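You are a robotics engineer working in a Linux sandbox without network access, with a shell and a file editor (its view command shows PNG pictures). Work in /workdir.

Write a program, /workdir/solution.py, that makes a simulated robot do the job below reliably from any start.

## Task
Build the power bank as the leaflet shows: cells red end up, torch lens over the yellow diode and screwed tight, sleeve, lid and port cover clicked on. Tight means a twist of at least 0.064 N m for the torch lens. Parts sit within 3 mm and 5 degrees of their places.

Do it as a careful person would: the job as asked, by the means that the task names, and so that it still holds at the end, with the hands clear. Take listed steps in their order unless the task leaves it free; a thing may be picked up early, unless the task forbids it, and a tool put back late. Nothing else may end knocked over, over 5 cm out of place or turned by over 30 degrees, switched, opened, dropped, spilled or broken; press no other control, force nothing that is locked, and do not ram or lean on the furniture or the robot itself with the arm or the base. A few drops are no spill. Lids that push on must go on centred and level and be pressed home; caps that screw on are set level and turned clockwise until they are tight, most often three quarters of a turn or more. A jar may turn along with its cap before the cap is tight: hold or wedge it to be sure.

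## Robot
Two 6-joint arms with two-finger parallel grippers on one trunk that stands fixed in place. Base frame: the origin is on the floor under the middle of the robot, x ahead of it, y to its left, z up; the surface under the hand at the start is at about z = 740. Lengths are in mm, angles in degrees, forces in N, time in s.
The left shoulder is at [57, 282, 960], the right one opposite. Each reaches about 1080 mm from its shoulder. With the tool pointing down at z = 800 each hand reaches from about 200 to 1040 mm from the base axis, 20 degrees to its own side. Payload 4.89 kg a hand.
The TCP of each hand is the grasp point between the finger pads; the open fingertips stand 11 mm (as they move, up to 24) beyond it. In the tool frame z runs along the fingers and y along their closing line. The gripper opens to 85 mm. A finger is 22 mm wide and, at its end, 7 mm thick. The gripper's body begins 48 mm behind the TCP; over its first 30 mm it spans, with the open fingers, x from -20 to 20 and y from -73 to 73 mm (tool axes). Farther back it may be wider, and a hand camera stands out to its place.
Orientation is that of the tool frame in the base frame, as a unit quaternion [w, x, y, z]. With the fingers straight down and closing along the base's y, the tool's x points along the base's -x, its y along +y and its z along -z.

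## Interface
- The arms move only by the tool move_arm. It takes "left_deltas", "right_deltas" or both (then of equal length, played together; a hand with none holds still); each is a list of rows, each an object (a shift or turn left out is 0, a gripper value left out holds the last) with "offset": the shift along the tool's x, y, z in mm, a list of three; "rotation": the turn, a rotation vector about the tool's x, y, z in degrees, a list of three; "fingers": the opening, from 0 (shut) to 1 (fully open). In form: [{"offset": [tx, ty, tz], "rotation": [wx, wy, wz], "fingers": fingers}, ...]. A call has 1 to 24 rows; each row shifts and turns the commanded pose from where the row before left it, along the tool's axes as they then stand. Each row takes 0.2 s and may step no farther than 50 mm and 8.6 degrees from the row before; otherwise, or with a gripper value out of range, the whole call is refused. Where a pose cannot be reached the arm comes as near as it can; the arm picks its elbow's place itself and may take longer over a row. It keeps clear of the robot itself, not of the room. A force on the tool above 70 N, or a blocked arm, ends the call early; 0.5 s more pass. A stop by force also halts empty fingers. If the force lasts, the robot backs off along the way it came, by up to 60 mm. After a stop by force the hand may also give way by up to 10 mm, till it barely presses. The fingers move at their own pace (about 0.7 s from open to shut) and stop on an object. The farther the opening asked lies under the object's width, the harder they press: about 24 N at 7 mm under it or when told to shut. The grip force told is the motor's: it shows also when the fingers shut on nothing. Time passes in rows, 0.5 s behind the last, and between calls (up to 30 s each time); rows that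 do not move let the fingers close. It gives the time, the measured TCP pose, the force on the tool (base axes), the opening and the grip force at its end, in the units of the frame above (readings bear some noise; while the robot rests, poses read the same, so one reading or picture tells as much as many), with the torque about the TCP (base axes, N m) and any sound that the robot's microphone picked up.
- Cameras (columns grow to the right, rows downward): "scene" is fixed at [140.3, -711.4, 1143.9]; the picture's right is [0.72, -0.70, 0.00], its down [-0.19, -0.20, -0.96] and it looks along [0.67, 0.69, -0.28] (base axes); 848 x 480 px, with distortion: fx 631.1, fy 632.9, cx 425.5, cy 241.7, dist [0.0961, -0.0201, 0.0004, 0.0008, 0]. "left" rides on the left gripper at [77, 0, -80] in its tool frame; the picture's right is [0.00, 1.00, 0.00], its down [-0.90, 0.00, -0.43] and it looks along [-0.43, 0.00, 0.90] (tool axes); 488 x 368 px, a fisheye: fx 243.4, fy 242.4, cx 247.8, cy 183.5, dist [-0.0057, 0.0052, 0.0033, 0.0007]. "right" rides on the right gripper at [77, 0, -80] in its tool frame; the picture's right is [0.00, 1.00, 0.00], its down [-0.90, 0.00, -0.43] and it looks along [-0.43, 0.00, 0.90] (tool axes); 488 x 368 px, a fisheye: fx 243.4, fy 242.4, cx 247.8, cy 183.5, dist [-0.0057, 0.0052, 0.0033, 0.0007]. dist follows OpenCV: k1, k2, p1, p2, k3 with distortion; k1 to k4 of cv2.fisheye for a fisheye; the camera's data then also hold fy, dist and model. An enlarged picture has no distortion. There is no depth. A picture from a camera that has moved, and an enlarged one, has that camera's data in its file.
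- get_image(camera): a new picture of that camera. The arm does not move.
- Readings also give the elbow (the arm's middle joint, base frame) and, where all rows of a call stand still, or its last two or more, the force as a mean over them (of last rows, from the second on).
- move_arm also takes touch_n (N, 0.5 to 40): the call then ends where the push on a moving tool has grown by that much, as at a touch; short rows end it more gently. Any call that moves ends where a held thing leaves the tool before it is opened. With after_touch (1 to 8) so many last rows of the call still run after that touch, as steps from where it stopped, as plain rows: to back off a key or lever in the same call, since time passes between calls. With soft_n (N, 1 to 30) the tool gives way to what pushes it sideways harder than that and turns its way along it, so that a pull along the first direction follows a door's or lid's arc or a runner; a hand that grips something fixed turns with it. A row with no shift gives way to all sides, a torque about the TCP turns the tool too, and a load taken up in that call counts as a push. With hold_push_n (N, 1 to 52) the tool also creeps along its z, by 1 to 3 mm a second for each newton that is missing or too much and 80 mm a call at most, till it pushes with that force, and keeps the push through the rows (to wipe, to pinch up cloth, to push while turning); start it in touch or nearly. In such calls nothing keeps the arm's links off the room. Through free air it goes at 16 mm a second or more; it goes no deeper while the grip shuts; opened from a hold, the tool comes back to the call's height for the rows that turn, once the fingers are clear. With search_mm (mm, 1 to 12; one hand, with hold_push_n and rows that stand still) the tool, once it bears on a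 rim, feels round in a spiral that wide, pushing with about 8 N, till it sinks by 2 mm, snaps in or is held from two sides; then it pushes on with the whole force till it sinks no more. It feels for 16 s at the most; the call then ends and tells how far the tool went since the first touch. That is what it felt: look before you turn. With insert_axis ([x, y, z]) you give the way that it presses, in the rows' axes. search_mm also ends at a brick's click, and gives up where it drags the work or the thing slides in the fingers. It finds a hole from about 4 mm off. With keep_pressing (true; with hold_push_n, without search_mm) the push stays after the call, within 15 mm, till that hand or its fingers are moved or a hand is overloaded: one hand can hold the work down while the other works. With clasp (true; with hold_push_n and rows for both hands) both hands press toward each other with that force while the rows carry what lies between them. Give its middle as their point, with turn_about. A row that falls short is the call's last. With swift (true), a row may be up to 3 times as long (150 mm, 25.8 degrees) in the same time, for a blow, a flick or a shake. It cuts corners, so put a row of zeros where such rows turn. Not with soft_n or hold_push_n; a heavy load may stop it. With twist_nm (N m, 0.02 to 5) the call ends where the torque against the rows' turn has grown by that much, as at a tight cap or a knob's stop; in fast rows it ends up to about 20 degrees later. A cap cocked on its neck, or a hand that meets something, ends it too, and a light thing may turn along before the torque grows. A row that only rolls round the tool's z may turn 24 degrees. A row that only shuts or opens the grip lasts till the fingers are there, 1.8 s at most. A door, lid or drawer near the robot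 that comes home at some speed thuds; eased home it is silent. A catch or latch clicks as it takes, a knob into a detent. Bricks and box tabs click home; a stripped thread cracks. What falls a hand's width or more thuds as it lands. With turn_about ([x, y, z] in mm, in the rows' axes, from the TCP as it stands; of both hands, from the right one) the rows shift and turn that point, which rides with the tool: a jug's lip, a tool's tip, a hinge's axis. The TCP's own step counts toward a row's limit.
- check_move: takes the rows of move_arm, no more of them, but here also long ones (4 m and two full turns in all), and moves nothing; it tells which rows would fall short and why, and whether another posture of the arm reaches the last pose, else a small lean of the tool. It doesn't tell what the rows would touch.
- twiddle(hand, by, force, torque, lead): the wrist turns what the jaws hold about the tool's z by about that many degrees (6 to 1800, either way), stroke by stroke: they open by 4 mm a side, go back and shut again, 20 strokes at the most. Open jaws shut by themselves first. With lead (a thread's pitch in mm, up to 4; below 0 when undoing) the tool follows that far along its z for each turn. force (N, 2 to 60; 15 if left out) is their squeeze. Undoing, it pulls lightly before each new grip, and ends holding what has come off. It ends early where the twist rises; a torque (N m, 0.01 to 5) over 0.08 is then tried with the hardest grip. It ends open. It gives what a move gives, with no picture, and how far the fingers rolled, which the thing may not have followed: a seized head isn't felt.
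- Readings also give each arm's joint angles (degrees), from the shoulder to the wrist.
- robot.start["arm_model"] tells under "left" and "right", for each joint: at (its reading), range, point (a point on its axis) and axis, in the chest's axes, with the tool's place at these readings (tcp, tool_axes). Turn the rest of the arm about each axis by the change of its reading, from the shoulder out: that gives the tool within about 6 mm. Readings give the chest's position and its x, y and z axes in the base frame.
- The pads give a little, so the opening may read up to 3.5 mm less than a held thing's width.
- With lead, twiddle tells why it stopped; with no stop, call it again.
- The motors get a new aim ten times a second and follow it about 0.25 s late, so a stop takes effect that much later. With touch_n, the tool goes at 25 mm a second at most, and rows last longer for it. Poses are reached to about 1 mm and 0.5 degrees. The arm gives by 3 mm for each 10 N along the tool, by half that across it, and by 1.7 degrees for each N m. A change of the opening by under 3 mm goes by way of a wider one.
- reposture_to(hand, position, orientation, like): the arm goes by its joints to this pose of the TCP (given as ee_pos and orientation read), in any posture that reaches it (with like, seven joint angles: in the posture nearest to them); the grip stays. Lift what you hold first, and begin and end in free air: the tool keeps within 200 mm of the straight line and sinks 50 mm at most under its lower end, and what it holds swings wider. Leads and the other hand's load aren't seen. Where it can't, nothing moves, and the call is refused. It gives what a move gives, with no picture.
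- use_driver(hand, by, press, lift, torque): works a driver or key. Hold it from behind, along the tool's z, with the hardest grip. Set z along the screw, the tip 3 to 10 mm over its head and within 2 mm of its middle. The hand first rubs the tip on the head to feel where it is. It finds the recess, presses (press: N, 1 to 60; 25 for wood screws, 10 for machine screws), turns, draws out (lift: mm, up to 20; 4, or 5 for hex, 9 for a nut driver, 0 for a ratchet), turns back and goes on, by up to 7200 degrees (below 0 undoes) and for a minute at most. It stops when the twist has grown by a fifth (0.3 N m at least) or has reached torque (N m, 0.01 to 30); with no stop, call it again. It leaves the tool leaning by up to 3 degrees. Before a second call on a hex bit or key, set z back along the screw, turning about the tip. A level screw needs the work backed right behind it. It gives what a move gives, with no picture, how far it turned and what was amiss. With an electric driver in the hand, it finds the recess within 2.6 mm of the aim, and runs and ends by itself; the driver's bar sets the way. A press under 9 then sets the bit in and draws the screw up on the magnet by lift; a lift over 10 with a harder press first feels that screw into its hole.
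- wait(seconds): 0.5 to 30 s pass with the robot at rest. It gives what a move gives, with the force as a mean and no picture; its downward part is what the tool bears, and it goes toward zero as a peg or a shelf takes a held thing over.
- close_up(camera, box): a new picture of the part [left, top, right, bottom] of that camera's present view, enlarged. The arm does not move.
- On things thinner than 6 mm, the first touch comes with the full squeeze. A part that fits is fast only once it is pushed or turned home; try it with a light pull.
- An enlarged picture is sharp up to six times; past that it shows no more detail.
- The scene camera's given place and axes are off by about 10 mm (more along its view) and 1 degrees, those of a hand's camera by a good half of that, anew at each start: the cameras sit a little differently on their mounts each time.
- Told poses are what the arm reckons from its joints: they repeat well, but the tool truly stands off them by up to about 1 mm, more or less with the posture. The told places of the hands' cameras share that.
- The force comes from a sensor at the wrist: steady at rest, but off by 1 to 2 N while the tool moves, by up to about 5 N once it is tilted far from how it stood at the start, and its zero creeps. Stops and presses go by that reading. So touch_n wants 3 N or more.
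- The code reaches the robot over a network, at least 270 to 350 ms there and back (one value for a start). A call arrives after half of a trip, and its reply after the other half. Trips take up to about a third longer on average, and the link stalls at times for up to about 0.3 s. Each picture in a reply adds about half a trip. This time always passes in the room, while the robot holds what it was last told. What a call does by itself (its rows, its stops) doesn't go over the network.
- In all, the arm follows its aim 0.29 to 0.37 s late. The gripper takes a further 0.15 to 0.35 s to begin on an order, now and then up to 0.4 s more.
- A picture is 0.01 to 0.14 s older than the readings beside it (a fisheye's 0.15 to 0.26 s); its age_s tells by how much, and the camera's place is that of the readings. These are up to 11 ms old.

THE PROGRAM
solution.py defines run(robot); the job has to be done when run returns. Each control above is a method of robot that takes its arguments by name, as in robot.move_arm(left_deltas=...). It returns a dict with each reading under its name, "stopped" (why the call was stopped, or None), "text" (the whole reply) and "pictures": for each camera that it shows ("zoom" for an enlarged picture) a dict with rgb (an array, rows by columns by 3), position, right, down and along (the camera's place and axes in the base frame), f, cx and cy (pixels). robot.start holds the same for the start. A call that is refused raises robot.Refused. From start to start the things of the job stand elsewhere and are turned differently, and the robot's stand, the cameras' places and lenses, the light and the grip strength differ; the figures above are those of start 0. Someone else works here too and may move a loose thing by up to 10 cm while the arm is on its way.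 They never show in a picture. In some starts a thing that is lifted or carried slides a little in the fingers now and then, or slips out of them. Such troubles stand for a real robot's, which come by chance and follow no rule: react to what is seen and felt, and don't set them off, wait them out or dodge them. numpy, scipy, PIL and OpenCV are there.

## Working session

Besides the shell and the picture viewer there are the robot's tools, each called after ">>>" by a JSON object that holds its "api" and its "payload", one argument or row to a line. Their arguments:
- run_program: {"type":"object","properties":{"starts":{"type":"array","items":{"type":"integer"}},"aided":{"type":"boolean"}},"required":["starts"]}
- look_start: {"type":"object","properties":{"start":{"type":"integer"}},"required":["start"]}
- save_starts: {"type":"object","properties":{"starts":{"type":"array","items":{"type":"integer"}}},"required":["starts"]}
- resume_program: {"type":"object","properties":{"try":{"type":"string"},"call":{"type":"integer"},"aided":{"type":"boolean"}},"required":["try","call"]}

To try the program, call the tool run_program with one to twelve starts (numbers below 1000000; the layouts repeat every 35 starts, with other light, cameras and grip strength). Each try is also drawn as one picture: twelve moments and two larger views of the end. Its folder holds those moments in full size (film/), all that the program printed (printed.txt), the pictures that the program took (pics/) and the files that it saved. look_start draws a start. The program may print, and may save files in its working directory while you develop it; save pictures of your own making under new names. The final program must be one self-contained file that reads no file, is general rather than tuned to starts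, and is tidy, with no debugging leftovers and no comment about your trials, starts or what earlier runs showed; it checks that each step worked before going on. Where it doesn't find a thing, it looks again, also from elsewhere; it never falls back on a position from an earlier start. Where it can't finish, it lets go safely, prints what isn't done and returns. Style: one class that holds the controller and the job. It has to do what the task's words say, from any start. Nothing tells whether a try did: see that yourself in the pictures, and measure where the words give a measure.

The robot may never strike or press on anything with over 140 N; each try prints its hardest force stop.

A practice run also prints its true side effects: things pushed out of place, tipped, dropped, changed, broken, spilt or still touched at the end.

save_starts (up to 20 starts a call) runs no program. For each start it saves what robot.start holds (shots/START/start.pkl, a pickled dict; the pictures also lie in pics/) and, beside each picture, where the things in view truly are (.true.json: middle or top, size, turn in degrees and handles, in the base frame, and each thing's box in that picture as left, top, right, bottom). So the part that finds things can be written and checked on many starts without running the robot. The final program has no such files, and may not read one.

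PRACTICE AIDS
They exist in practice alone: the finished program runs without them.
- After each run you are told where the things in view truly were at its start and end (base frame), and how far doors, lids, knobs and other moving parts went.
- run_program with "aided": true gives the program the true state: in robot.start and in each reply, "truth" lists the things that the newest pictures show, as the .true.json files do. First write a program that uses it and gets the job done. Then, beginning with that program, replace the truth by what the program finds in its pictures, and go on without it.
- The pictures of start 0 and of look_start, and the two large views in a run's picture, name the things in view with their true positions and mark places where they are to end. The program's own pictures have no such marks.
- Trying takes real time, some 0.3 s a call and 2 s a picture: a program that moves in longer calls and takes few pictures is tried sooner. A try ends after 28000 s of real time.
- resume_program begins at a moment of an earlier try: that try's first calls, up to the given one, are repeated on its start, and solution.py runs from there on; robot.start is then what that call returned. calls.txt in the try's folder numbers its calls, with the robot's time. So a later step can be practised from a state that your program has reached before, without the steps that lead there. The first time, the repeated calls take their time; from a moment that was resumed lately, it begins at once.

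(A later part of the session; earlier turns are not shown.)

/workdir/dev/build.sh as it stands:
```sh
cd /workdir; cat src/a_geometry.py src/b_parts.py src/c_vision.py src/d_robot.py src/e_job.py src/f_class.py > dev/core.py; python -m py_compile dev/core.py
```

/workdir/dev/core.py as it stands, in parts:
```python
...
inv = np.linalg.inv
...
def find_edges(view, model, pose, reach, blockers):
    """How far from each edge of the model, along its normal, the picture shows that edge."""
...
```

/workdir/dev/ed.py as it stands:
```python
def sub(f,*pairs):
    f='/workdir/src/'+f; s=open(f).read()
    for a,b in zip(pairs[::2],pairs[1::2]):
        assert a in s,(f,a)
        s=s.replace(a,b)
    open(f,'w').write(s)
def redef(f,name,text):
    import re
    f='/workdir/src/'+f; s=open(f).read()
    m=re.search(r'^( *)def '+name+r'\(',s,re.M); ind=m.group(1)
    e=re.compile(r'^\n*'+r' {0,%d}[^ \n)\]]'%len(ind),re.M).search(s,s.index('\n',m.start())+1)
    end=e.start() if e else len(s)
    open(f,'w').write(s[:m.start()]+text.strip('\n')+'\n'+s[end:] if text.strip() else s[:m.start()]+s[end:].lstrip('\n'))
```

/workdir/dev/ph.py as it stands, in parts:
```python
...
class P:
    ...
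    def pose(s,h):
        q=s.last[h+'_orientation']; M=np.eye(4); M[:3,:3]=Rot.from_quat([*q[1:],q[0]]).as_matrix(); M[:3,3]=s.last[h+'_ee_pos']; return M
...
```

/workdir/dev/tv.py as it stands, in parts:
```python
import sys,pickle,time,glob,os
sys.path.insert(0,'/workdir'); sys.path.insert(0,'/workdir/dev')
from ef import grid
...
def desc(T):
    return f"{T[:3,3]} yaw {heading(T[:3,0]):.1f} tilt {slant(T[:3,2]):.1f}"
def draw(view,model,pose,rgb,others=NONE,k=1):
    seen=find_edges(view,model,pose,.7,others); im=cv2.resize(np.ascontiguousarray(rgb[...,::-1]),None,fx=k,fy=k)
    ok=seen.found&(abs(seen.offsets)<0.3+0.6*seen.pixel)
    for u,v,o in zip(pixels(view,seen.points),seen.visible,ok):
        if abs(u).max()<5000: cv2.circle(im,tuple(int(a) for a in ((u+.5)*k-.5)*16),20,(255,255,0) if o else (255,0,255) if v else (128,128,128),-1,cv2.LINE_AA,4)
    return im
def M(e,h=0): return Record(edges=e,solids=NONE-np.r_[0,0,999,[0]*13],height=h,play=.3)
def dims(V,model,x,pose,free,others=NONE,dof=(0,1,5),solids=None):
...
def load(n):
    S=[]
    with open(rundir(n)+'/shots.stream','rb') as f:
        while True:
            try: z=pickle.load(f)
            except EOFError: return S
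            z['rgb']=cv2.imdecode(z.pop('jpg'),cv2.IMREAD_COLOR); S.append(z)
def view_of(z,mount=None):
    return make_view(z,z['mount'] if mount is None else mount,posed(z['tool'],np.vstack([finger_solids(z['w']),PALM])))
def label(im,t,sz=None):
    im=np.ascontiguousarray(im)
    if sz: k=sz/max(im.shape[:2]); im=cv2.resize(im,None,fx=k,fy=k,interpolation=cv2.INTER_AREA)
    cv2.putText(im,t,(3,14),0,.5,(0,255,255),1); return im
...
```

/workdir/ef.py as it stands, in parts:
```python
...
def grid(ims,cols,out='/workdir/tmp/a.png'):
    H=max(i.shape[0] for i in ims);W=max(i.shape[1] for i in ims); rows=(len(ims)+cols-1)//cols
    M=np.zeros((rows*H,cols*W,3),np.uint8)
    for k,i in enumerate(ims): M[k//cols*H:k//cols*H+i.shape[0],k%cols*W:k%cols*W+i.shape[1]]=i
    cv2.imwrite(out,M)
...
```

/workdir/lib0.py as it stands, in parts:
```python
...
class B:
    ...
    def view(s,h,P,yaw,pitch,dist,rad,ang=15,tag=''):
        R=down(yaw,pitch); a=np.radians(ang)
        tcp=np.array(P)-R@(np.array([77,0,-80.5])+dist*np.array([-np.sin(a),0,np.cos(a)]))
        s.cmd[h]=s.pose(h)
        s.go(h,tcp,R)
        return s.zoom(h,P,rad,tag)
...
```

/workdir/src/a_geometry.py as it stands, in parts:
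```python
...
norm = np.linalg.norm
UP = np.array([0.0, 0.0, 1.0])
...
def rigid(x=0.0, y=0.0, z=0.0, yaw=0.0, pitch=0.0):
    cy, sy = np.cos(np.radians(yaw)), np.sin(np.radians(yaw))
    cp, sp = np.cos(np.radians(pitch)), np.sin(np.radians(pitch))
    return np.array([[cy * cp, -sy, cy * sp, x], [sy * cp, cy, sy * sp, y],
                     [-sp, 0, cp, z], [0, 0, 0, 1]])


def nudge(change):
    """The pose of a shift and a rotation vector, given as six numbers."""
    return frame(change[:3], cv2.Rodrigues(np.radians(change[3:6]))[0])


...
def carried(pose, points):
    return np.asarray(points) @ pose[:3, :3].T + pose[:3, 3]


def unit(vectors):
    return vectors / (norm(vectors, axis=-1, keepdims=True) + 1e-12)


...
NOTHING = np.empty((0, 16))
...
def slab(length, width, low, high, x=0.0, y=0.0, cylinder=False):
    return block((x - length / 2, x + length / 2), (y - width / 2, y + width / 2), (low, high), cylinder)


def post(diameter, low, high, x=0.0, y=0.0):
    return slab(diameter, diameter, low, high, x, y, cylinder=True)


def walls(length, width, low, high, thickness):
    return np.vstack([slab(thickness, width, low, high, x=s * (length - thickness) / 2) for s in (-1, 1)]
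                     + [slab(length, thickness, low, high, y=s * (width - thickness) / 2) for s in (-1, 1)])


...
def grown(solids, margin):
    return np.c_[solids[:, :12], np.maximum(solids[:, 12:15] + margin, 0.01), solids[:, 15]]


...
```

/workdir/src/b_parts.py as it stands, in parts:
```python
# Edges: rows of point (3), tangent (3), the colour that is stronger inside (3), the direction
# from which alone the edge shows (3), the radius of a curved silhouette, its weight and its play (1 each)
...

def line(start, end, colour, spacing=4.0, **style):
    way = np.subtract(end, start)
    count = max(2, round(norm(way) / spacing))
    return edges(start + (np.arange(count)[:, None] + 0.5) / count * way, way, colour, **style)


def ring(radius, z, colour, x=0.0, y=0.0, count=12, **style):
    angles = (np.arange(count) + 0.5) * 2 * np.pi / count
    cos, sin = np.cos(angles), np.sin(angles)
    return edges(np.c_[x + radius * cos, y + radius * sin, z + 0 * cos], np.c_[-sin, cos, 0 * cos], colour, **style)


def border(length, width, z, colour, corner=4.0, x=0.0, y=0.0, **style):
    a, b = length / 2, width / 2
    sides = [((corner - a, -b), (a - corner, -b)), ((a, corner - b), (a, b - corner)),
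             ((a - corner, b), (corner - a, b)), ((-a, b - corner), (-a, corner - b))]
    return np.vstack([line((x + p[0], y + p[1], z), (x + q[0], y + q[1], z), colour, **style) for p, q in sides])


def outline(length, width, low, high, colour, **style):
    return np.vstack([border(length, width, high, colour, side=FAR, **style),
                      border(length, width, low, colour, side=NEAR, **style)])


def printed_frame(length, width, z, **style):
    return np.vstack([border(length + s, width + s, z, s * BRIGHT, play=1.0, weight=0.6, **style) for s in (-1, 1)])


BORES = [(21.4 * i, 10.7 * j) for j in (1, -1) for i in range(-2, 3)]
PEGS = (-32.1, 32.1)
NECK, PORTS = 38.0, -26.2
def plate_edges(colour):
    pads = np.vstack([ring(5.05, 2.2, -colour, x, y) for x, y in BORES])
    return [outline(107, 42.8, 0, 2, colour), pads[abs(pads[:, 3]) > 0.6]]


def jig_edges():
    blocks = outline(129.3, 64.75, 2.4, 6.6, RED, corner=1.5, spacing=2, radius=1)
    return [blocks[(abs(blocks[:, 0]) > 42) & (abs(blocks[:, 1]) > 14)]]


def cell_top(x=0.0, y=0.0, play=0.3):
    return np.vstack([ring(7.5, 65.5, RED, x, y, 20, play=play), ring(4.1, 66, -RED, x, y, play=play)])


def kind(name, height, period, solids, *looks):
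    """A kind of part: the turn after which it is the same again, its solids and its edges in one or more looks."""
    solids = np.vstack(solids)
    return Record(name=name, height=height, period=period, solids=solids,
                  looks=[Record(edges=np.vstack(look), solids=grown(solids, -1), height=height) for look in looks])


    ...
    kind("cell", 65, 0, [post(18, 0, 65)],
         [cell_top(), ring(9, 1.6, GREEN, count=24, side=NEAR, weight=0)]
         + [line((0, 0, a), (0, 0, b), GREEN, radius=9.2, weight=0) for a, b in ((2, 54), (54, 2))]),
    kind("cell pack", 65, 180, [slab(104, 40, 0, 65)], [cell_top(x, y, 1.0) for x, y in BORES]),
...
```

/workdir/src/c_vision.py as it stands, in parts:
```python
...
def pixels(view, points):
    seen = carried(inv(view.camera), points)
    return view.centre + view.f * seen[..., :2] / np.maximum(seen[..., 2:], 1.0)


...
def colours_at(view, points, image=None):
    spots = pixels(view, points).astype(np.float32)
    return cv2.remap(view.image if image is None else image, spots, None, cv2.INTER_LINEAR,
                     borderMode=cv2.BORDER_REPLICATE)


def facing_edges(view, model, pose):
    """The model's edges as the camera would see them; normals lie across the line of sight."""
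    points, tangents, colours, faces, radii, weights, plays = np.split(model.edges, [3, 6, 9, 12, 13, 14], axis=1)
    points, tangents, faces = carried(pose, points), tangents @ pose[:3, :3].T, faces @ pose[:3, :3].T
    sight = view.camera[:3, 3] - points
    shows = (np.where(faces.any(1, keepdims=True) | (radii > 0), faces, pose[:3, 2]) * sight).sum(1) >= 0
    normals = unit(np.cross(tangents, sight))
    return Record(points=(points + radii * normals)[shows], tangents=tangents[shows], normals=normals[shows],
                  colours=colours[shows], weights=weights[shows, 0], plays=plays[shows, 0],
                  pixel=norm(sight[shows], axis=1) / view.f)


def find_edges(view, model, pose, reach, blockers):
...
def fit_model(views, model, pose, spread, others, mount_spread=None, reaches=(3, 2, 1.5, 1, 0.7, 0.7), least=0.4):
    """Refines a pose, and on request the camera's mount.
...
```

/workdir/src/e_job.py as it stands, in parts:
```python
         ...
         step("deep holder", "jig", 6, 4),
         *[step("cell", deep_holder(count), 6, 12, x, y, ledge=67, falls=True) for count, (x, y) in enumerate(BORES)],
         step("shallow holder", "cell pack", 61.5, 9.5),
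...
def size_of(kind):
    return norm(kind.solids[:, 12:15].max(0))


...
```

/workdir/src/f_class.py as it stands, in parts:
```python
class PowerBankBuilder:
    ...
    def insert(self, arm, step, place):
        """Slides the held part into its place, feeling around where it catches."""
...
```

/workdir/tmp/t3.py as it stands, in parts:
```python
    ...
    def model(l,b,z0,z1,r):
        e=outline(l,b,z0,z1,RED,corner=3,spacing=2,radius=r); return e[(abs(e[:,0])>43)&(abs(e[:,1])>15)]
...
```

View /workdir/tmp/a.png

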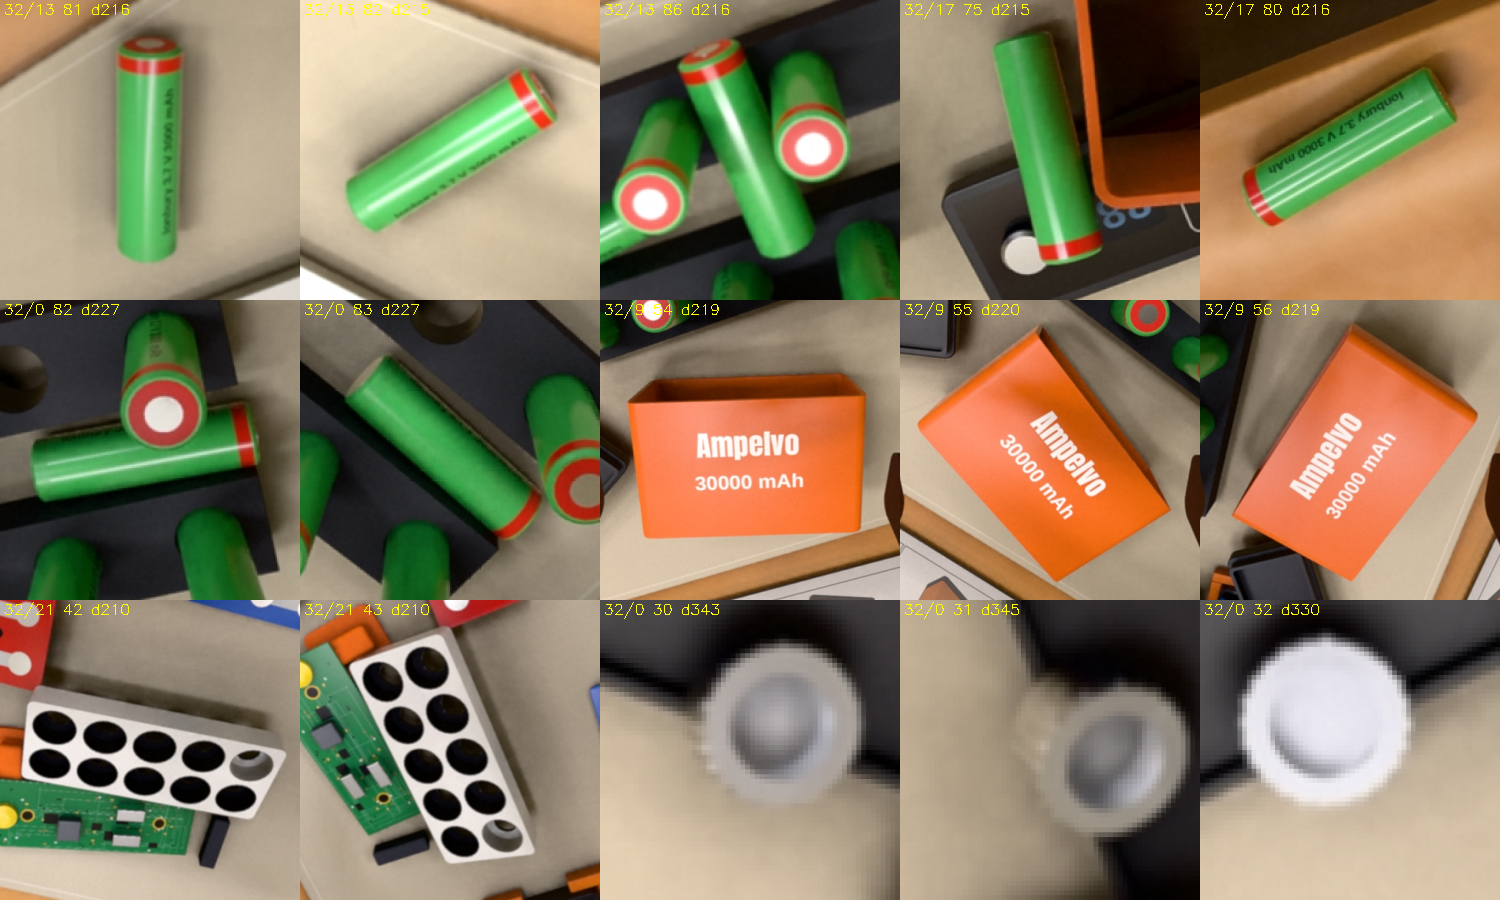

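```bash
cd /workdir; cp -r src tmp/src_before_recovery; python - <<'EOF'
s=open('src/a_geometry.py').read()
i=s.index('# Edges: rows of')
s=s[:i]+'''# Edges: rows of point (3), tangent (3), the normal of a face that has to show (3) and of one that must not (3),
# the colour that is stronger inside (3), the radius of a curved silhouette, its weight and its play (1 each)

BRIGHT = np.array([1, 1, 1]) / 3
RED = np.array([1.0, -1.0, 0.0])
GREEN = np.array([-1.0, 1.0, 0.0])
BLUE = np.array([-1.0, 0.0, 1.0])
WHITE = np.array([0.0, 0.0, 1.0])
WARM = np.array([1.0, 0.0, 0.0])
NEAR, FAR = 1, -1


def edges(points, tangents, colour, side=0, face=UP, back=0 * UP, radius=0.0, weight=1.0, play=0.3):
    """Edges on a face, or those of a level rim that show on its near or its far side."""
    tangents = np.broadcast_to(unit(np.asarray(tangents, float)), points.shape)
    outward, column = np.cross(tangents, UP), np.ones((len(points), 1))
    face, back = {0: (face, back), NEAR: (outward, back), FAR: (face, outward)}[side]
    return np.c_[points, tangents, column * face, column * back, column * colour, column * (radius, weight, play)]


def moved(pose, rows):
    return np.c_[carried(pose, rows[:, :3]), (rows[:, 3:12].reshape(-1, 3) @ pose[:3, :3].T).reshape(-1, 9), rows[:, 12:]]


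'''+s[s.index('def line(start'):]
s=s.replace('''def printed_frame(''','''def box_silhouette(size, low, colour, rounding=0.0, **style):
    """The edges of a box against what is behind it, from whichever side it is seen."""
    rows, half = [], np.divide(size, 2)
    for face, back in itertools.permutations(np.vstack([np.eye(3), -np.eye(3)]), 2):
        way = np.cross(face, back)
        if way.any():
            radius = rounding * abs(way[2])
            middle, span = (face + back) * (half - radius) + (low + half[2]) * UP, way * np.maximum(half - 3, 1)
            rows.append(line(middle - span, middle + span, colour, face=face, back=back, radius=radius, **style))
    return np.vstack(rows)


def flanks(radius, low, high, colour, **style):
    """The two straight edges of a cylinder."""
    return np.vstack([line(a * UP, b * UP, colour, face=0 * UP, radius=radius, **style) for a, b in ((low, high), (high, low))])


def overturned(rows):
    return moved(rigid(pitch=180), rows)


def printed_frame(''')
open('src/a_geometry.py','w').write(s)
import sys; sys.path.insert(0,'dev')
from ed import *
redef('c_vision.py','facing_edges','''
def facing_edges(view, model, pose):
    """The model's edges as the camera would see them; normals lie across the line of sight."""
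    points, tangents, faces, backs, colours, radii, weights, plays = np.split(
        moved(pose, model.edges), [3, 6, 9, 12, 15, 16, 17], axis=1)
    sight = view.camera[:3, 3] - points
    shows = ((faces * sight).sum(1) >= 0) & ((backs * sight).sum(1) <= 0)
    normals = unit(np.cross(tangents, sight))
    return Record(points=(points + radii * normals)[shows], tangents=tangents[shows], normals=normals[shows],
                  colours=colours[shows], weights=weights[shows, 0], plays=plays[shows, 0],
                  pixel=norm(sight[shows], axis=1) / view.f)
''')
sub('b_parts.py','''         [cell_top(), ring(9, 1.6, GREEN, count=24, side=NEAR, weight=0)]
         + [line((0, 0, a), (0, 0, b), GREEN, radius=9.2, weight=0) for a, b in ((2, 54), (54, 2))]),''',
'''         [cell_top(), ring(9, 1.6, GREEN, count=24, side=NEAR, weight=0), flanks(9.2, 2, 54, GREEN, weight=0)]),''')
EOF
sh dev/build.sh; cat > tmp/t2.py <<'EOF'
import sys; sys.path.insert(0,'/workdir/dev')
from tv import *
def thing(z,name,near):
    T=z['truth']; T=T if isinstance(T,list) else T['things']
    return min([t for t in T if name in t['name']],key=lambda t:norm(np.subtract(t['centre'],near)))
S=load('32/13'); print(thing(S[81],'battery',(743,-31,757))); S9=load('32/9'); print(thing(S9[54],'sleeve',(893,141,774)))
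# rectified pictures
def rect(z,pose,xs,ys,k=8):
    v=view_of(z); X,Y=np.meshgrid(np.arange(*xs,1/k),np.arange(*ys,1/k)[::-1]); return colours_at(v,carried(pose,np.dstack([X,Y,0*X])),z['rgb'].astype(np.float32))
a=rect(S9[54],rigid(893,141,800,-107),(-65,65),(-45,45),6)
b=rect(S[81],rigid(743,-31,757,0),(-40,40),(-40,40),6)
grid([label(np.uint8(x[...,::-1]),'') for x in (a,b)],2)
EOF
python tmp/t2.py
```

```text
{'name': 'battery cell', 'centre': [743.0, -31.0, 757.0], 'size': [18.0, 18.0, 65.0], 'yaw': 56.0, 'tilt': 90, 'foot_top_z': [744.0, 770.0]}
{'name': 'case sleeve', 'centre': [893.0, 141.0, 774.0], 'size': [116.0, 52.0, 74.0], 'yaw': -107.0, 'tilt': 90, 'foot_top_z': [748.0, 800.0]}Traceback (most recent call last):
  File "<stdin>", line 2, in <module>
ValueError: substring not found
```

View /workdir/tmp/a.png

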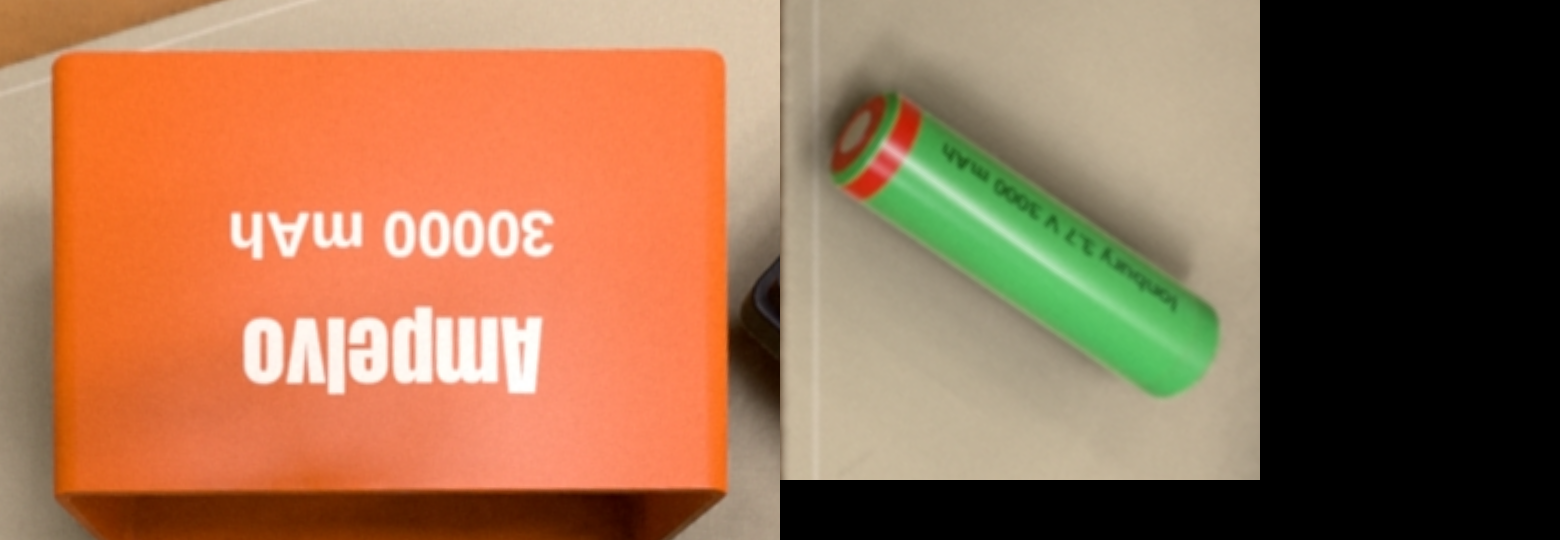

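```bash
cd /workdir; python - <<'EOF'
s=open('src/b_parts.py').read()
i=s.index('# Edges: rows of')
s=s[:i]+'''# Edges: rows of point (3), tangent (3), the normal of a face that has to show (3) and of one that must not (3),
# the colour that is stronger inside (3), the radius of a curved silhouette, its weight and its play (1 each)

BRIGHT = np.array([1, 1, 1]) / 3
RED = np.array([1.0, -1.0, 0.0])
GREEN = np.array([-1.0, 1.0, 0.0])
BLUE = np.array([-1.0, 0.0, 1.0])
WHITE = np.array([0.0, 0.0, 1.0])
WARM = np.array([1.0, 0.0, 0.0])
NEAR, FAR = 1, -1


def edges(points, tangents, colour, side=0, face=UP, back=0 * UP, radius=0.0, weight=1.0, play=0.3):
    """Edges on a face, or those of a level rim that show on its near or its far side."""
    tangents = np.broadcast_to(unit(np.asarray(tangents, float)), points.shape)
    outward, column = np.cross(tangents, UP), np.ones((len(points), 1))
    face, back = {0: (face, back), NEAR: (outward, back), FAR: (face, outward)}[side]
    return np.c_[points, tangents, column * face, column * back, column * colour, column * (radius, weight, play)]


def moved(pose, rows):
    return np.c_[carried(pose, rows[:, :3]), (rows[:, 3:12].reshape(-1, 3) @ pose[:3, :3].T).reshape(-1, 9), rows[:, 12:]]


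'''+s[s.index('def line(start'):]
s=s.replace('''def printed_frame(''','''def box_silhouette(size, colour, low=0.0, rounding=0.0, **style):
    """The edges of a box against what is behind it, from whichever side it is seen."""
    rows, half = [], np.divide(size, 2)
    for face, back in itertools.permutations(np.vstack([np.eye(3), -np.eye(3)]), 2):
        way = np.cross(face, back)
        if way.any():
            radius = rounding * abs(way[2])
            middle, span = (face + back) * (half - radius) + (low + half[2]) * UP, way * np.maximum(half - 3, 1)
            rows.append(line(middle - span, middle + span, colour, face=face, back=back, radius=radius, play=0.7, **style))
    return np.vstack(rows)


def flanks(radius, low, high, colour, **style):
    """The two straight edges of a cylinder."""
    return np.vstack([line(a * UP, b * UP, colour, face=0 * UP, radius=radius, **style) for a, b in ((low, high), (high, low))])


def cylinder_silhouette(radius, height, colour, **style):
    end = np.vstack([ring(radius, height / 2, colour, count=20, side=FAR, play=0.7, **style),
                     ring(radius, -height / 2, colour, count=20, side=NEAR, back=-UP, play=0.7, **style)])
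    return np.vstack([moved(rigid(z=height / 2, pitch=pitch), end) for pitch in (0, 180)]
                     + [flanks(radius, 1, height - 1, colour, play=0.5, **style)])


def underneath(rows):
    return moved(rigid(pitch=180), rows)


def printed_frame(''')
s=s[:s.index('def kind(name')]+'''def cell_band():
    lower = ring(9.1, 58.3, GREEN, count=32, side=NEAR, play=0.7)
    return np.vstack([lower, flanks(9.1, 58.5, 63, RED, spacing=2)])


def logo():
    """The two lines of white print, which tell the sleeve's top from its bottom."""
    lines = np.vstack([line((x * half, -26, z), (-x * half, -26, z), WHITE, 2.5, face=np.array([0, -1, 0]), play=0.6)
                       for half, z, x in ((26, 26.8, -1), (26, 34.5, 1), (24, 44.5, -1), (24, 55.3, 1))])
    return np.vstack([lines, moved(rigid(yaw=180), lines)])


def make_model(edge_sets, solids, height):
    return Record(edges=np.vstack(edge_sets), solids=grown(solids, -1), height=height)


def kind(name, height, period, solids, *looks, all_round=()):
    """A kind of part: the turn after which it is the same again, its solids and its edges.

    looks are ways in which it shows from above; all_round serves when it has fallen over.
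    """
    solids = np.vstack(solids)
    return Record(name=name, height=height, period=period, solids=solids,
                  looks=[make_model(look, solids, height) for look in looks],
                  all_round=make_model(all_round, solids, height) if all_round else None)


def deep_holder(free):
    """The deep holder of which only the free bores look dark."""
    filled = len(BORES) - len(free)
    bores = [ring(9.6, 30, -BRIGHT, x, y, 12 + filled) for x, y in free]
    return kind("deep holder", 30, 180, [slab(110, 46, 0, 30)],
                bores + [border(110, 46, 30, -BRIGHT, side=FAR, weight=0 if filled else 0.5)],
                all_round=bores + [box_silhouette((110, 46, 30), -BRIGHT)])


CONTACT_HOLES = np.vstack([ring(5.2, 11.5, -WHITE, x, y, 8) for x, y in BORES])
KINDS = {kind.name: kind for kind in (
    kind("jig", 7, 180, [slab(130, 66, 0, 5), walls(116, 52, 0, 10, 2)], jig_edges()),
    kind("minus plate", 2, 180, [slab(107, 42.8, 0, 2)], plate_edges(BLUE)),
    deep_holder(BORES),
    kind("cell", 65, 0, [post(18, 0, 65)],
         [cell_top(), ring(9, 1.6, GREEN, count=24, side=NEAR, weight=0), flanks(9.2, 2, 54, GREEN, weight=0)],
         all_round=[cell_band(), flanks(9.1, 1, 57, GREEN, play=0.5), ring(7.5, 65.3, RED, count=8),
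                    ring(8.8, 0.3, GREEN, count=20, side=NEAR, back=-UP, play=0.7),
                    underneath(ring(8.8, -0.3, GREEN, count=20, side=FAR, play=0.7))]),
    kind("cell pack", 65, 180, [slab(104, 40, 0, 65)], [cell_top(x, y, 1.0) for x, y in BORES]),
    kind("shallow holder", 11.5, 180, [slab(110, 46, 0, 11.5)] + [post(4, 11.5, 19.5, x) for x in PEGS],
         [CONTACT_HOLES, border(110, 46, 11.5, WHITE)],
         all_round=[CONTACT_HOLES, box_silhouette((110, 46, 11.5), WHITE)]
         + [underneath(ring(9.5, 0, -WHITE, x, y)) for x, y in BORES]),
    kind("plus plate", 2, 180, [slab(107, 42.8, 0, 2)], plate_edges(RED)),
    kind("circuit board", 1.6, 360, [slab(98, 36, 0, 1.6), post(11.6, 1.6, 4.5, 42.4)],
         [outline(98.1, 36.2, 1, 1.7, GREEN, corner=2), ring(5.5, 5.4, WARM, 42.4, count=24, side=FAR),
          ring(5.5, 1.6, WARM, 42.4, count=24, side=NEAR)]),
    kind("sleeve", 74, 180, [walls(116, 52, 0, 74, 2)],
         [outline(116.1, 51.7, 0.5, 74.1, RED, corner=6), border(111.2, 46.7, 74, -WARM, corner=5)],
         all_round=[box_silhouette((116, 52, 74), RED, rounding=4), logo()]),
    kind("lid", 14, 360, [slab(116, 52, 0, 14), post(14, 14, 20, NECK)],
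         [border(115.9, 51.5, 13.5, -BRIGHT, corner=6, side=FAR), ring(6.9, 20.1, BRIGHT, NECK, count=20, side=FAR),
          printed_frame(27.9, 35, 14, x=-25.9)]
         + [printed_frame(12.3, 5.4, 14, x=-25.9, y=y, corner=1.5) for y in (-6.6, 6.6)],
         all_round=[box_silhouette((116, 51.6, 9), -BRIGHT, 4.5, 4), printed_frame(27.9, 35, 14, x=-25.9)]),
    kind("torch lens", 15, 0, [post(25, 0, 14)],
         [ring(9.5, 15.1, 3 * GREEN, count=24), ring(11.8, 14.9, BLUE + BRIGHT / 3, count=24, side=FAR)],
         [ring(11.95, 14.3, WHITE, count=24)],
         all_round=[cylinder_silhouette(12.2, 14.5, BLUE + BRIGHT / 3), underneath(ring(8, 0, -BRIGHT, count=20))]),
    kind("port cover", 4, 180, [slab(34, 26, 0, 4), slab(24, 12, 4, 14)], [outline(33.6, 25.8, 1, 4.2, RED, spacing=2)],
         all_round=[box_silhouette((33.8, 25.8, 4), RED, spacing=2), box_silhouette((24, 12, 10), RED, 4, spacing=2, weight=0.3)]),
)}

'''
open('src/b_parts.py','w').write(s)
import sys; sys.path.insert(0,'dev')
from ed import *
redef('c_vision.py','facing_edges','''
def facing_edges(view, model, pose):
    """The model's edges as the camera would see them; normals lie across the line of sight."""
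    points, tangents, faces, backs, colours, radii, weights, plays = np.split(
        moved(pose, model.edges), [3, 6, 9, 12, 15, 16, 17], axis=1)
    sight = view.camera[:3, 3] - points
    shows = ((faces * sight).sum(1) >= 0) & ((backs * sight).sum(1) <= 0)
    normals = unit(np.cross(tangents, sight))
    return Record(points=(points + radii * normals)[shows], tangents=tangents[shows], normals=normals[shows],
                  colours=colours[shows], weights=weights[shows, 0], plays=plays[shows, 0],
                  pixel=norm(sight[shows], axis=1) / view.f)
''')
sub('e_job.py','deep_holder(count)','deep_holder(BORES[count:])')
EOF
sh dev/build.sh; python - <<'EOF'
import sys; sys.path.insert(0,'/workdir/dev')
from tv import *
ims=[]
def show(run,ns,name,poses,size=330):
    S=load(run); V=[view_of(S[n]) for n in ns]; k=KINDS[name]; m=k.all_round
    F=[fit_model(V,m,p,[10,10,10,15,15,15 if k.period else .001],NOTHING,reaches=(8,6,4,3,2,1.5,1,1)) for p in poses]; f=max(F,key=merit)
    print(run,name,desc(f.pose),carried(f.pose,k.height/2*UP),[round(x.score,2) for x in F])
    for n,v in zip(ns,V):
        im=draw(v,m,f.pose,S[n]['rgb'],k=2); u=pixels(v,carried(f.pose,k.height/2*UP))*2; h=int(2*(size_of(k)+6)*v.f/norm(v.camera[:3,3]-f.pose[:3,3]))
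        ims.append(label(cv2.getRectSubPix(im,(2*h,2*h),tuple(map(float,u))),f'{run} {n}',size))
    return V,f
def at(c,h,turn,yaws): return [rigid(*c,y)@turn@rigid(z=-h/2) for y in yaws]
V,f=show('32/13',[81,82,83],'cell',at((743,-31,757),65,rigid(pitch=90),range(0,360,15)))
dims(V,lambda a,b,c,d:np.vstack([ring(9.1,a,GREEN,count=32,side=NEAR),flanks(b,1,57,GREEN),ring(7.5,c,RED,count=20),ring(8.8,d,GREEN,count=20,side=NEAR,back=-UP),underneath(ring(8.8,-d,GREEN,count=20,side=FAR))]),[58.3,9.1,65.3,.3],f.pose,[0,1,3],dof=(0,1,2,3,4))
show('32/9',[54,55],'sleeve',[p@rigid(yaw=y) for y in(90,) for p in at((893,141,774),74,rigid(pitch=90),(-17,163))])
show('32/21',[42,43],'shallow holder',at((883,-202,762),11.5,nudge([0,0,0,162,0,0]),(-89,91)))
S=load('32/9'); print([ (n,S[n]['who'][-20:]) for n in range(26,29)])
grid(ims,4)
EOF
```

```text
32/13 cell [765.32 -46.3  758.07] yaw 121.5 tilt 89.5 [738.34 -28.17 758.34] [np.float64(0.22), np.float64(0.19), np.float64(0.18), np.float64(0.13), np.float64(0.01), np.float64(0.11), np.float64(0.23), np.float64(0.13), np.float64(0.72), np.float64(0.72), np.float64(0.72), np.float64(0.72), np.float64(0.22), np.float64(0.16), np.float64(0.15), np.float64(0.2), np.float64(0.01), np.float64(0.01), np.float64(0.05), np.float64(0.1), np.float64(0.18), np.float64(0.59), np.float64(0.59), np.float64(0.6)]
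[57.51  8.86 65.3  -0.09] [764.75 -45.98 758.55] yaw 22.7 tilt 90.1 med 0.113 146
32/9 sleeve [929.38 130.33 772.52] yaw -106.5 tilt 90.9 [893.92 140.86 771.97] [np.float64(0.38), np.float64(0.8)]
32/21 shallow holder [ 885.94 -201.79  767.41] yaw 92.6 tilt 161.3 [ 884.1  -201.94  761.96] [np.float64(0.92), np.float64(0.93)]
[(26, 'visit>look'), (27, 'visit>look'), (28, 'visit>look')]
```

View /workdir/tmp/a.png

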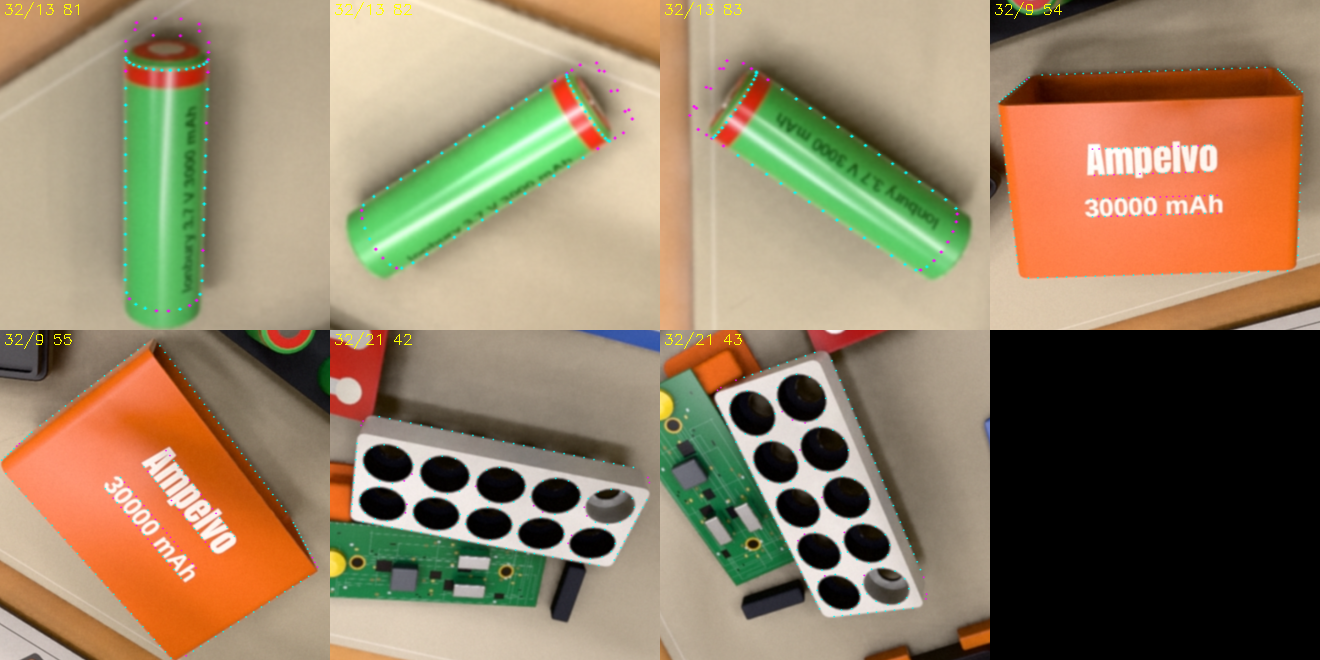

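```bash
cd /workdir; cat > tmp/t3.py <<'EOF'
import sys; sys.path.insert(0,'/workdir/dev')
from tv import *
S=load('32/13'); V=[view_of(S[n]) for n in (81,82,83)]
m=lambda a,b,c,d,e,g:np.vstack([ring(9.1,a,RED,count=32,side=NEAR),ring(9.1,e,GREEN,count=32,side=NEAR),flanks(b,1,57,GREEN),ring(7.5,c,RED,count=20),ring(g,d,GREEN,count=20,side=NEAR,back=-UP),underneath(ring(g,-d,GREEN,count=20,side=FAR))])
p=rigid(743,-31,757,146)@rigid(pitch=90)@rigid(z=-32.5)
x,p=dims(V,m,[58.3,9.1,65.3,.3,63,8.8],p,[0,1,3,4],dof=(0,1,2,3,4)); print(carried(p,32.5*UP))
S=load('32/9'); V=[view_of(S[n]) for n in (54,55,56)]
def sl(L,W,H,r,a,b,c,d):
    return np.vstack([box_silhouette((L,W,H),RED,rounding=r)]+[moved(rigid(yaw=y),line((x*half,-26,z),(-x*half,-26,z),WHITE,1.5,face=np.array([0,-1,0]))) for y in (0,180) for half,z,x in ((26,a,-1),(26,b,1),(24,c,-1),(24,d,1))])
p=rigid(893,141,774,163)@rigid(pitch=90)@rigid(z=-37)@rigid(yaw=90)
p=fit_model(V,KINDS['sleeve'].all_round,p,[5]*6,NOTHING).pose
x,p=dims(V,sl,[116,52,74,4,26.8,34.5,44.5,55.3],p,[0,2,3,4,5,6,7],dof=(0,1,2,3,4,5)); print(carried(p,37*UP))
for v in V:
    for flip in (np.eye(4),rigid(z=74,pitch=180)):
        e=logo(); s=find_edges(v,M(e),p@flip,1,NOTHING); z=carried(inv(p@flip),s.points)[:,2].round(1)
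        print([(float(k),int((s.found&(z==k)&(abs(s.offsets)<.6+.6*s.pixel)).sum()),int((z==k).sum())) for k in np.unique(z)])
EOF
python tmp/t3.py
```

```text
[59.71  8.85 65.3   1.47 63.77  8.8 ] [769.87 -49.39 758.19] yaw 146.1 tilt 89.6 med 0.129 265
[742.88 -31.29 758.42]
[115.9   52.    73.15   5.97  27.23  34.68  45.    55.76] [928.62 130.55 773.06] yaw -106.6 tilt 89.8 med 0.152 548
[893.16 141.12 773.22]
[(26.8, 9, 21), (34.5, 7, 21), (44.5, 12, 19), (55.3, 13, 19)]
[(26.8, 0, 21), (34.5, 0, 21), (44.5, 2, 19), (55.3, 0, 19)]
[(26.8, 12, 21), (34.5, 8, 21), (44.5, 14, 19), (55.3, 13, 19)]
[(26.8, 0, 21), (34.5, 0, 21), (44.5, 1, 19), (55.3, 1, 19)]
[(26.8, 11, 21), (34.5, 10, 21), (44.5, 12, 19), (55.3, 11, 19)]
[(26.8, 0, 21), (34.5, 0, 21), (44.5, 1, 19), (55.3, 0, 19)]
```

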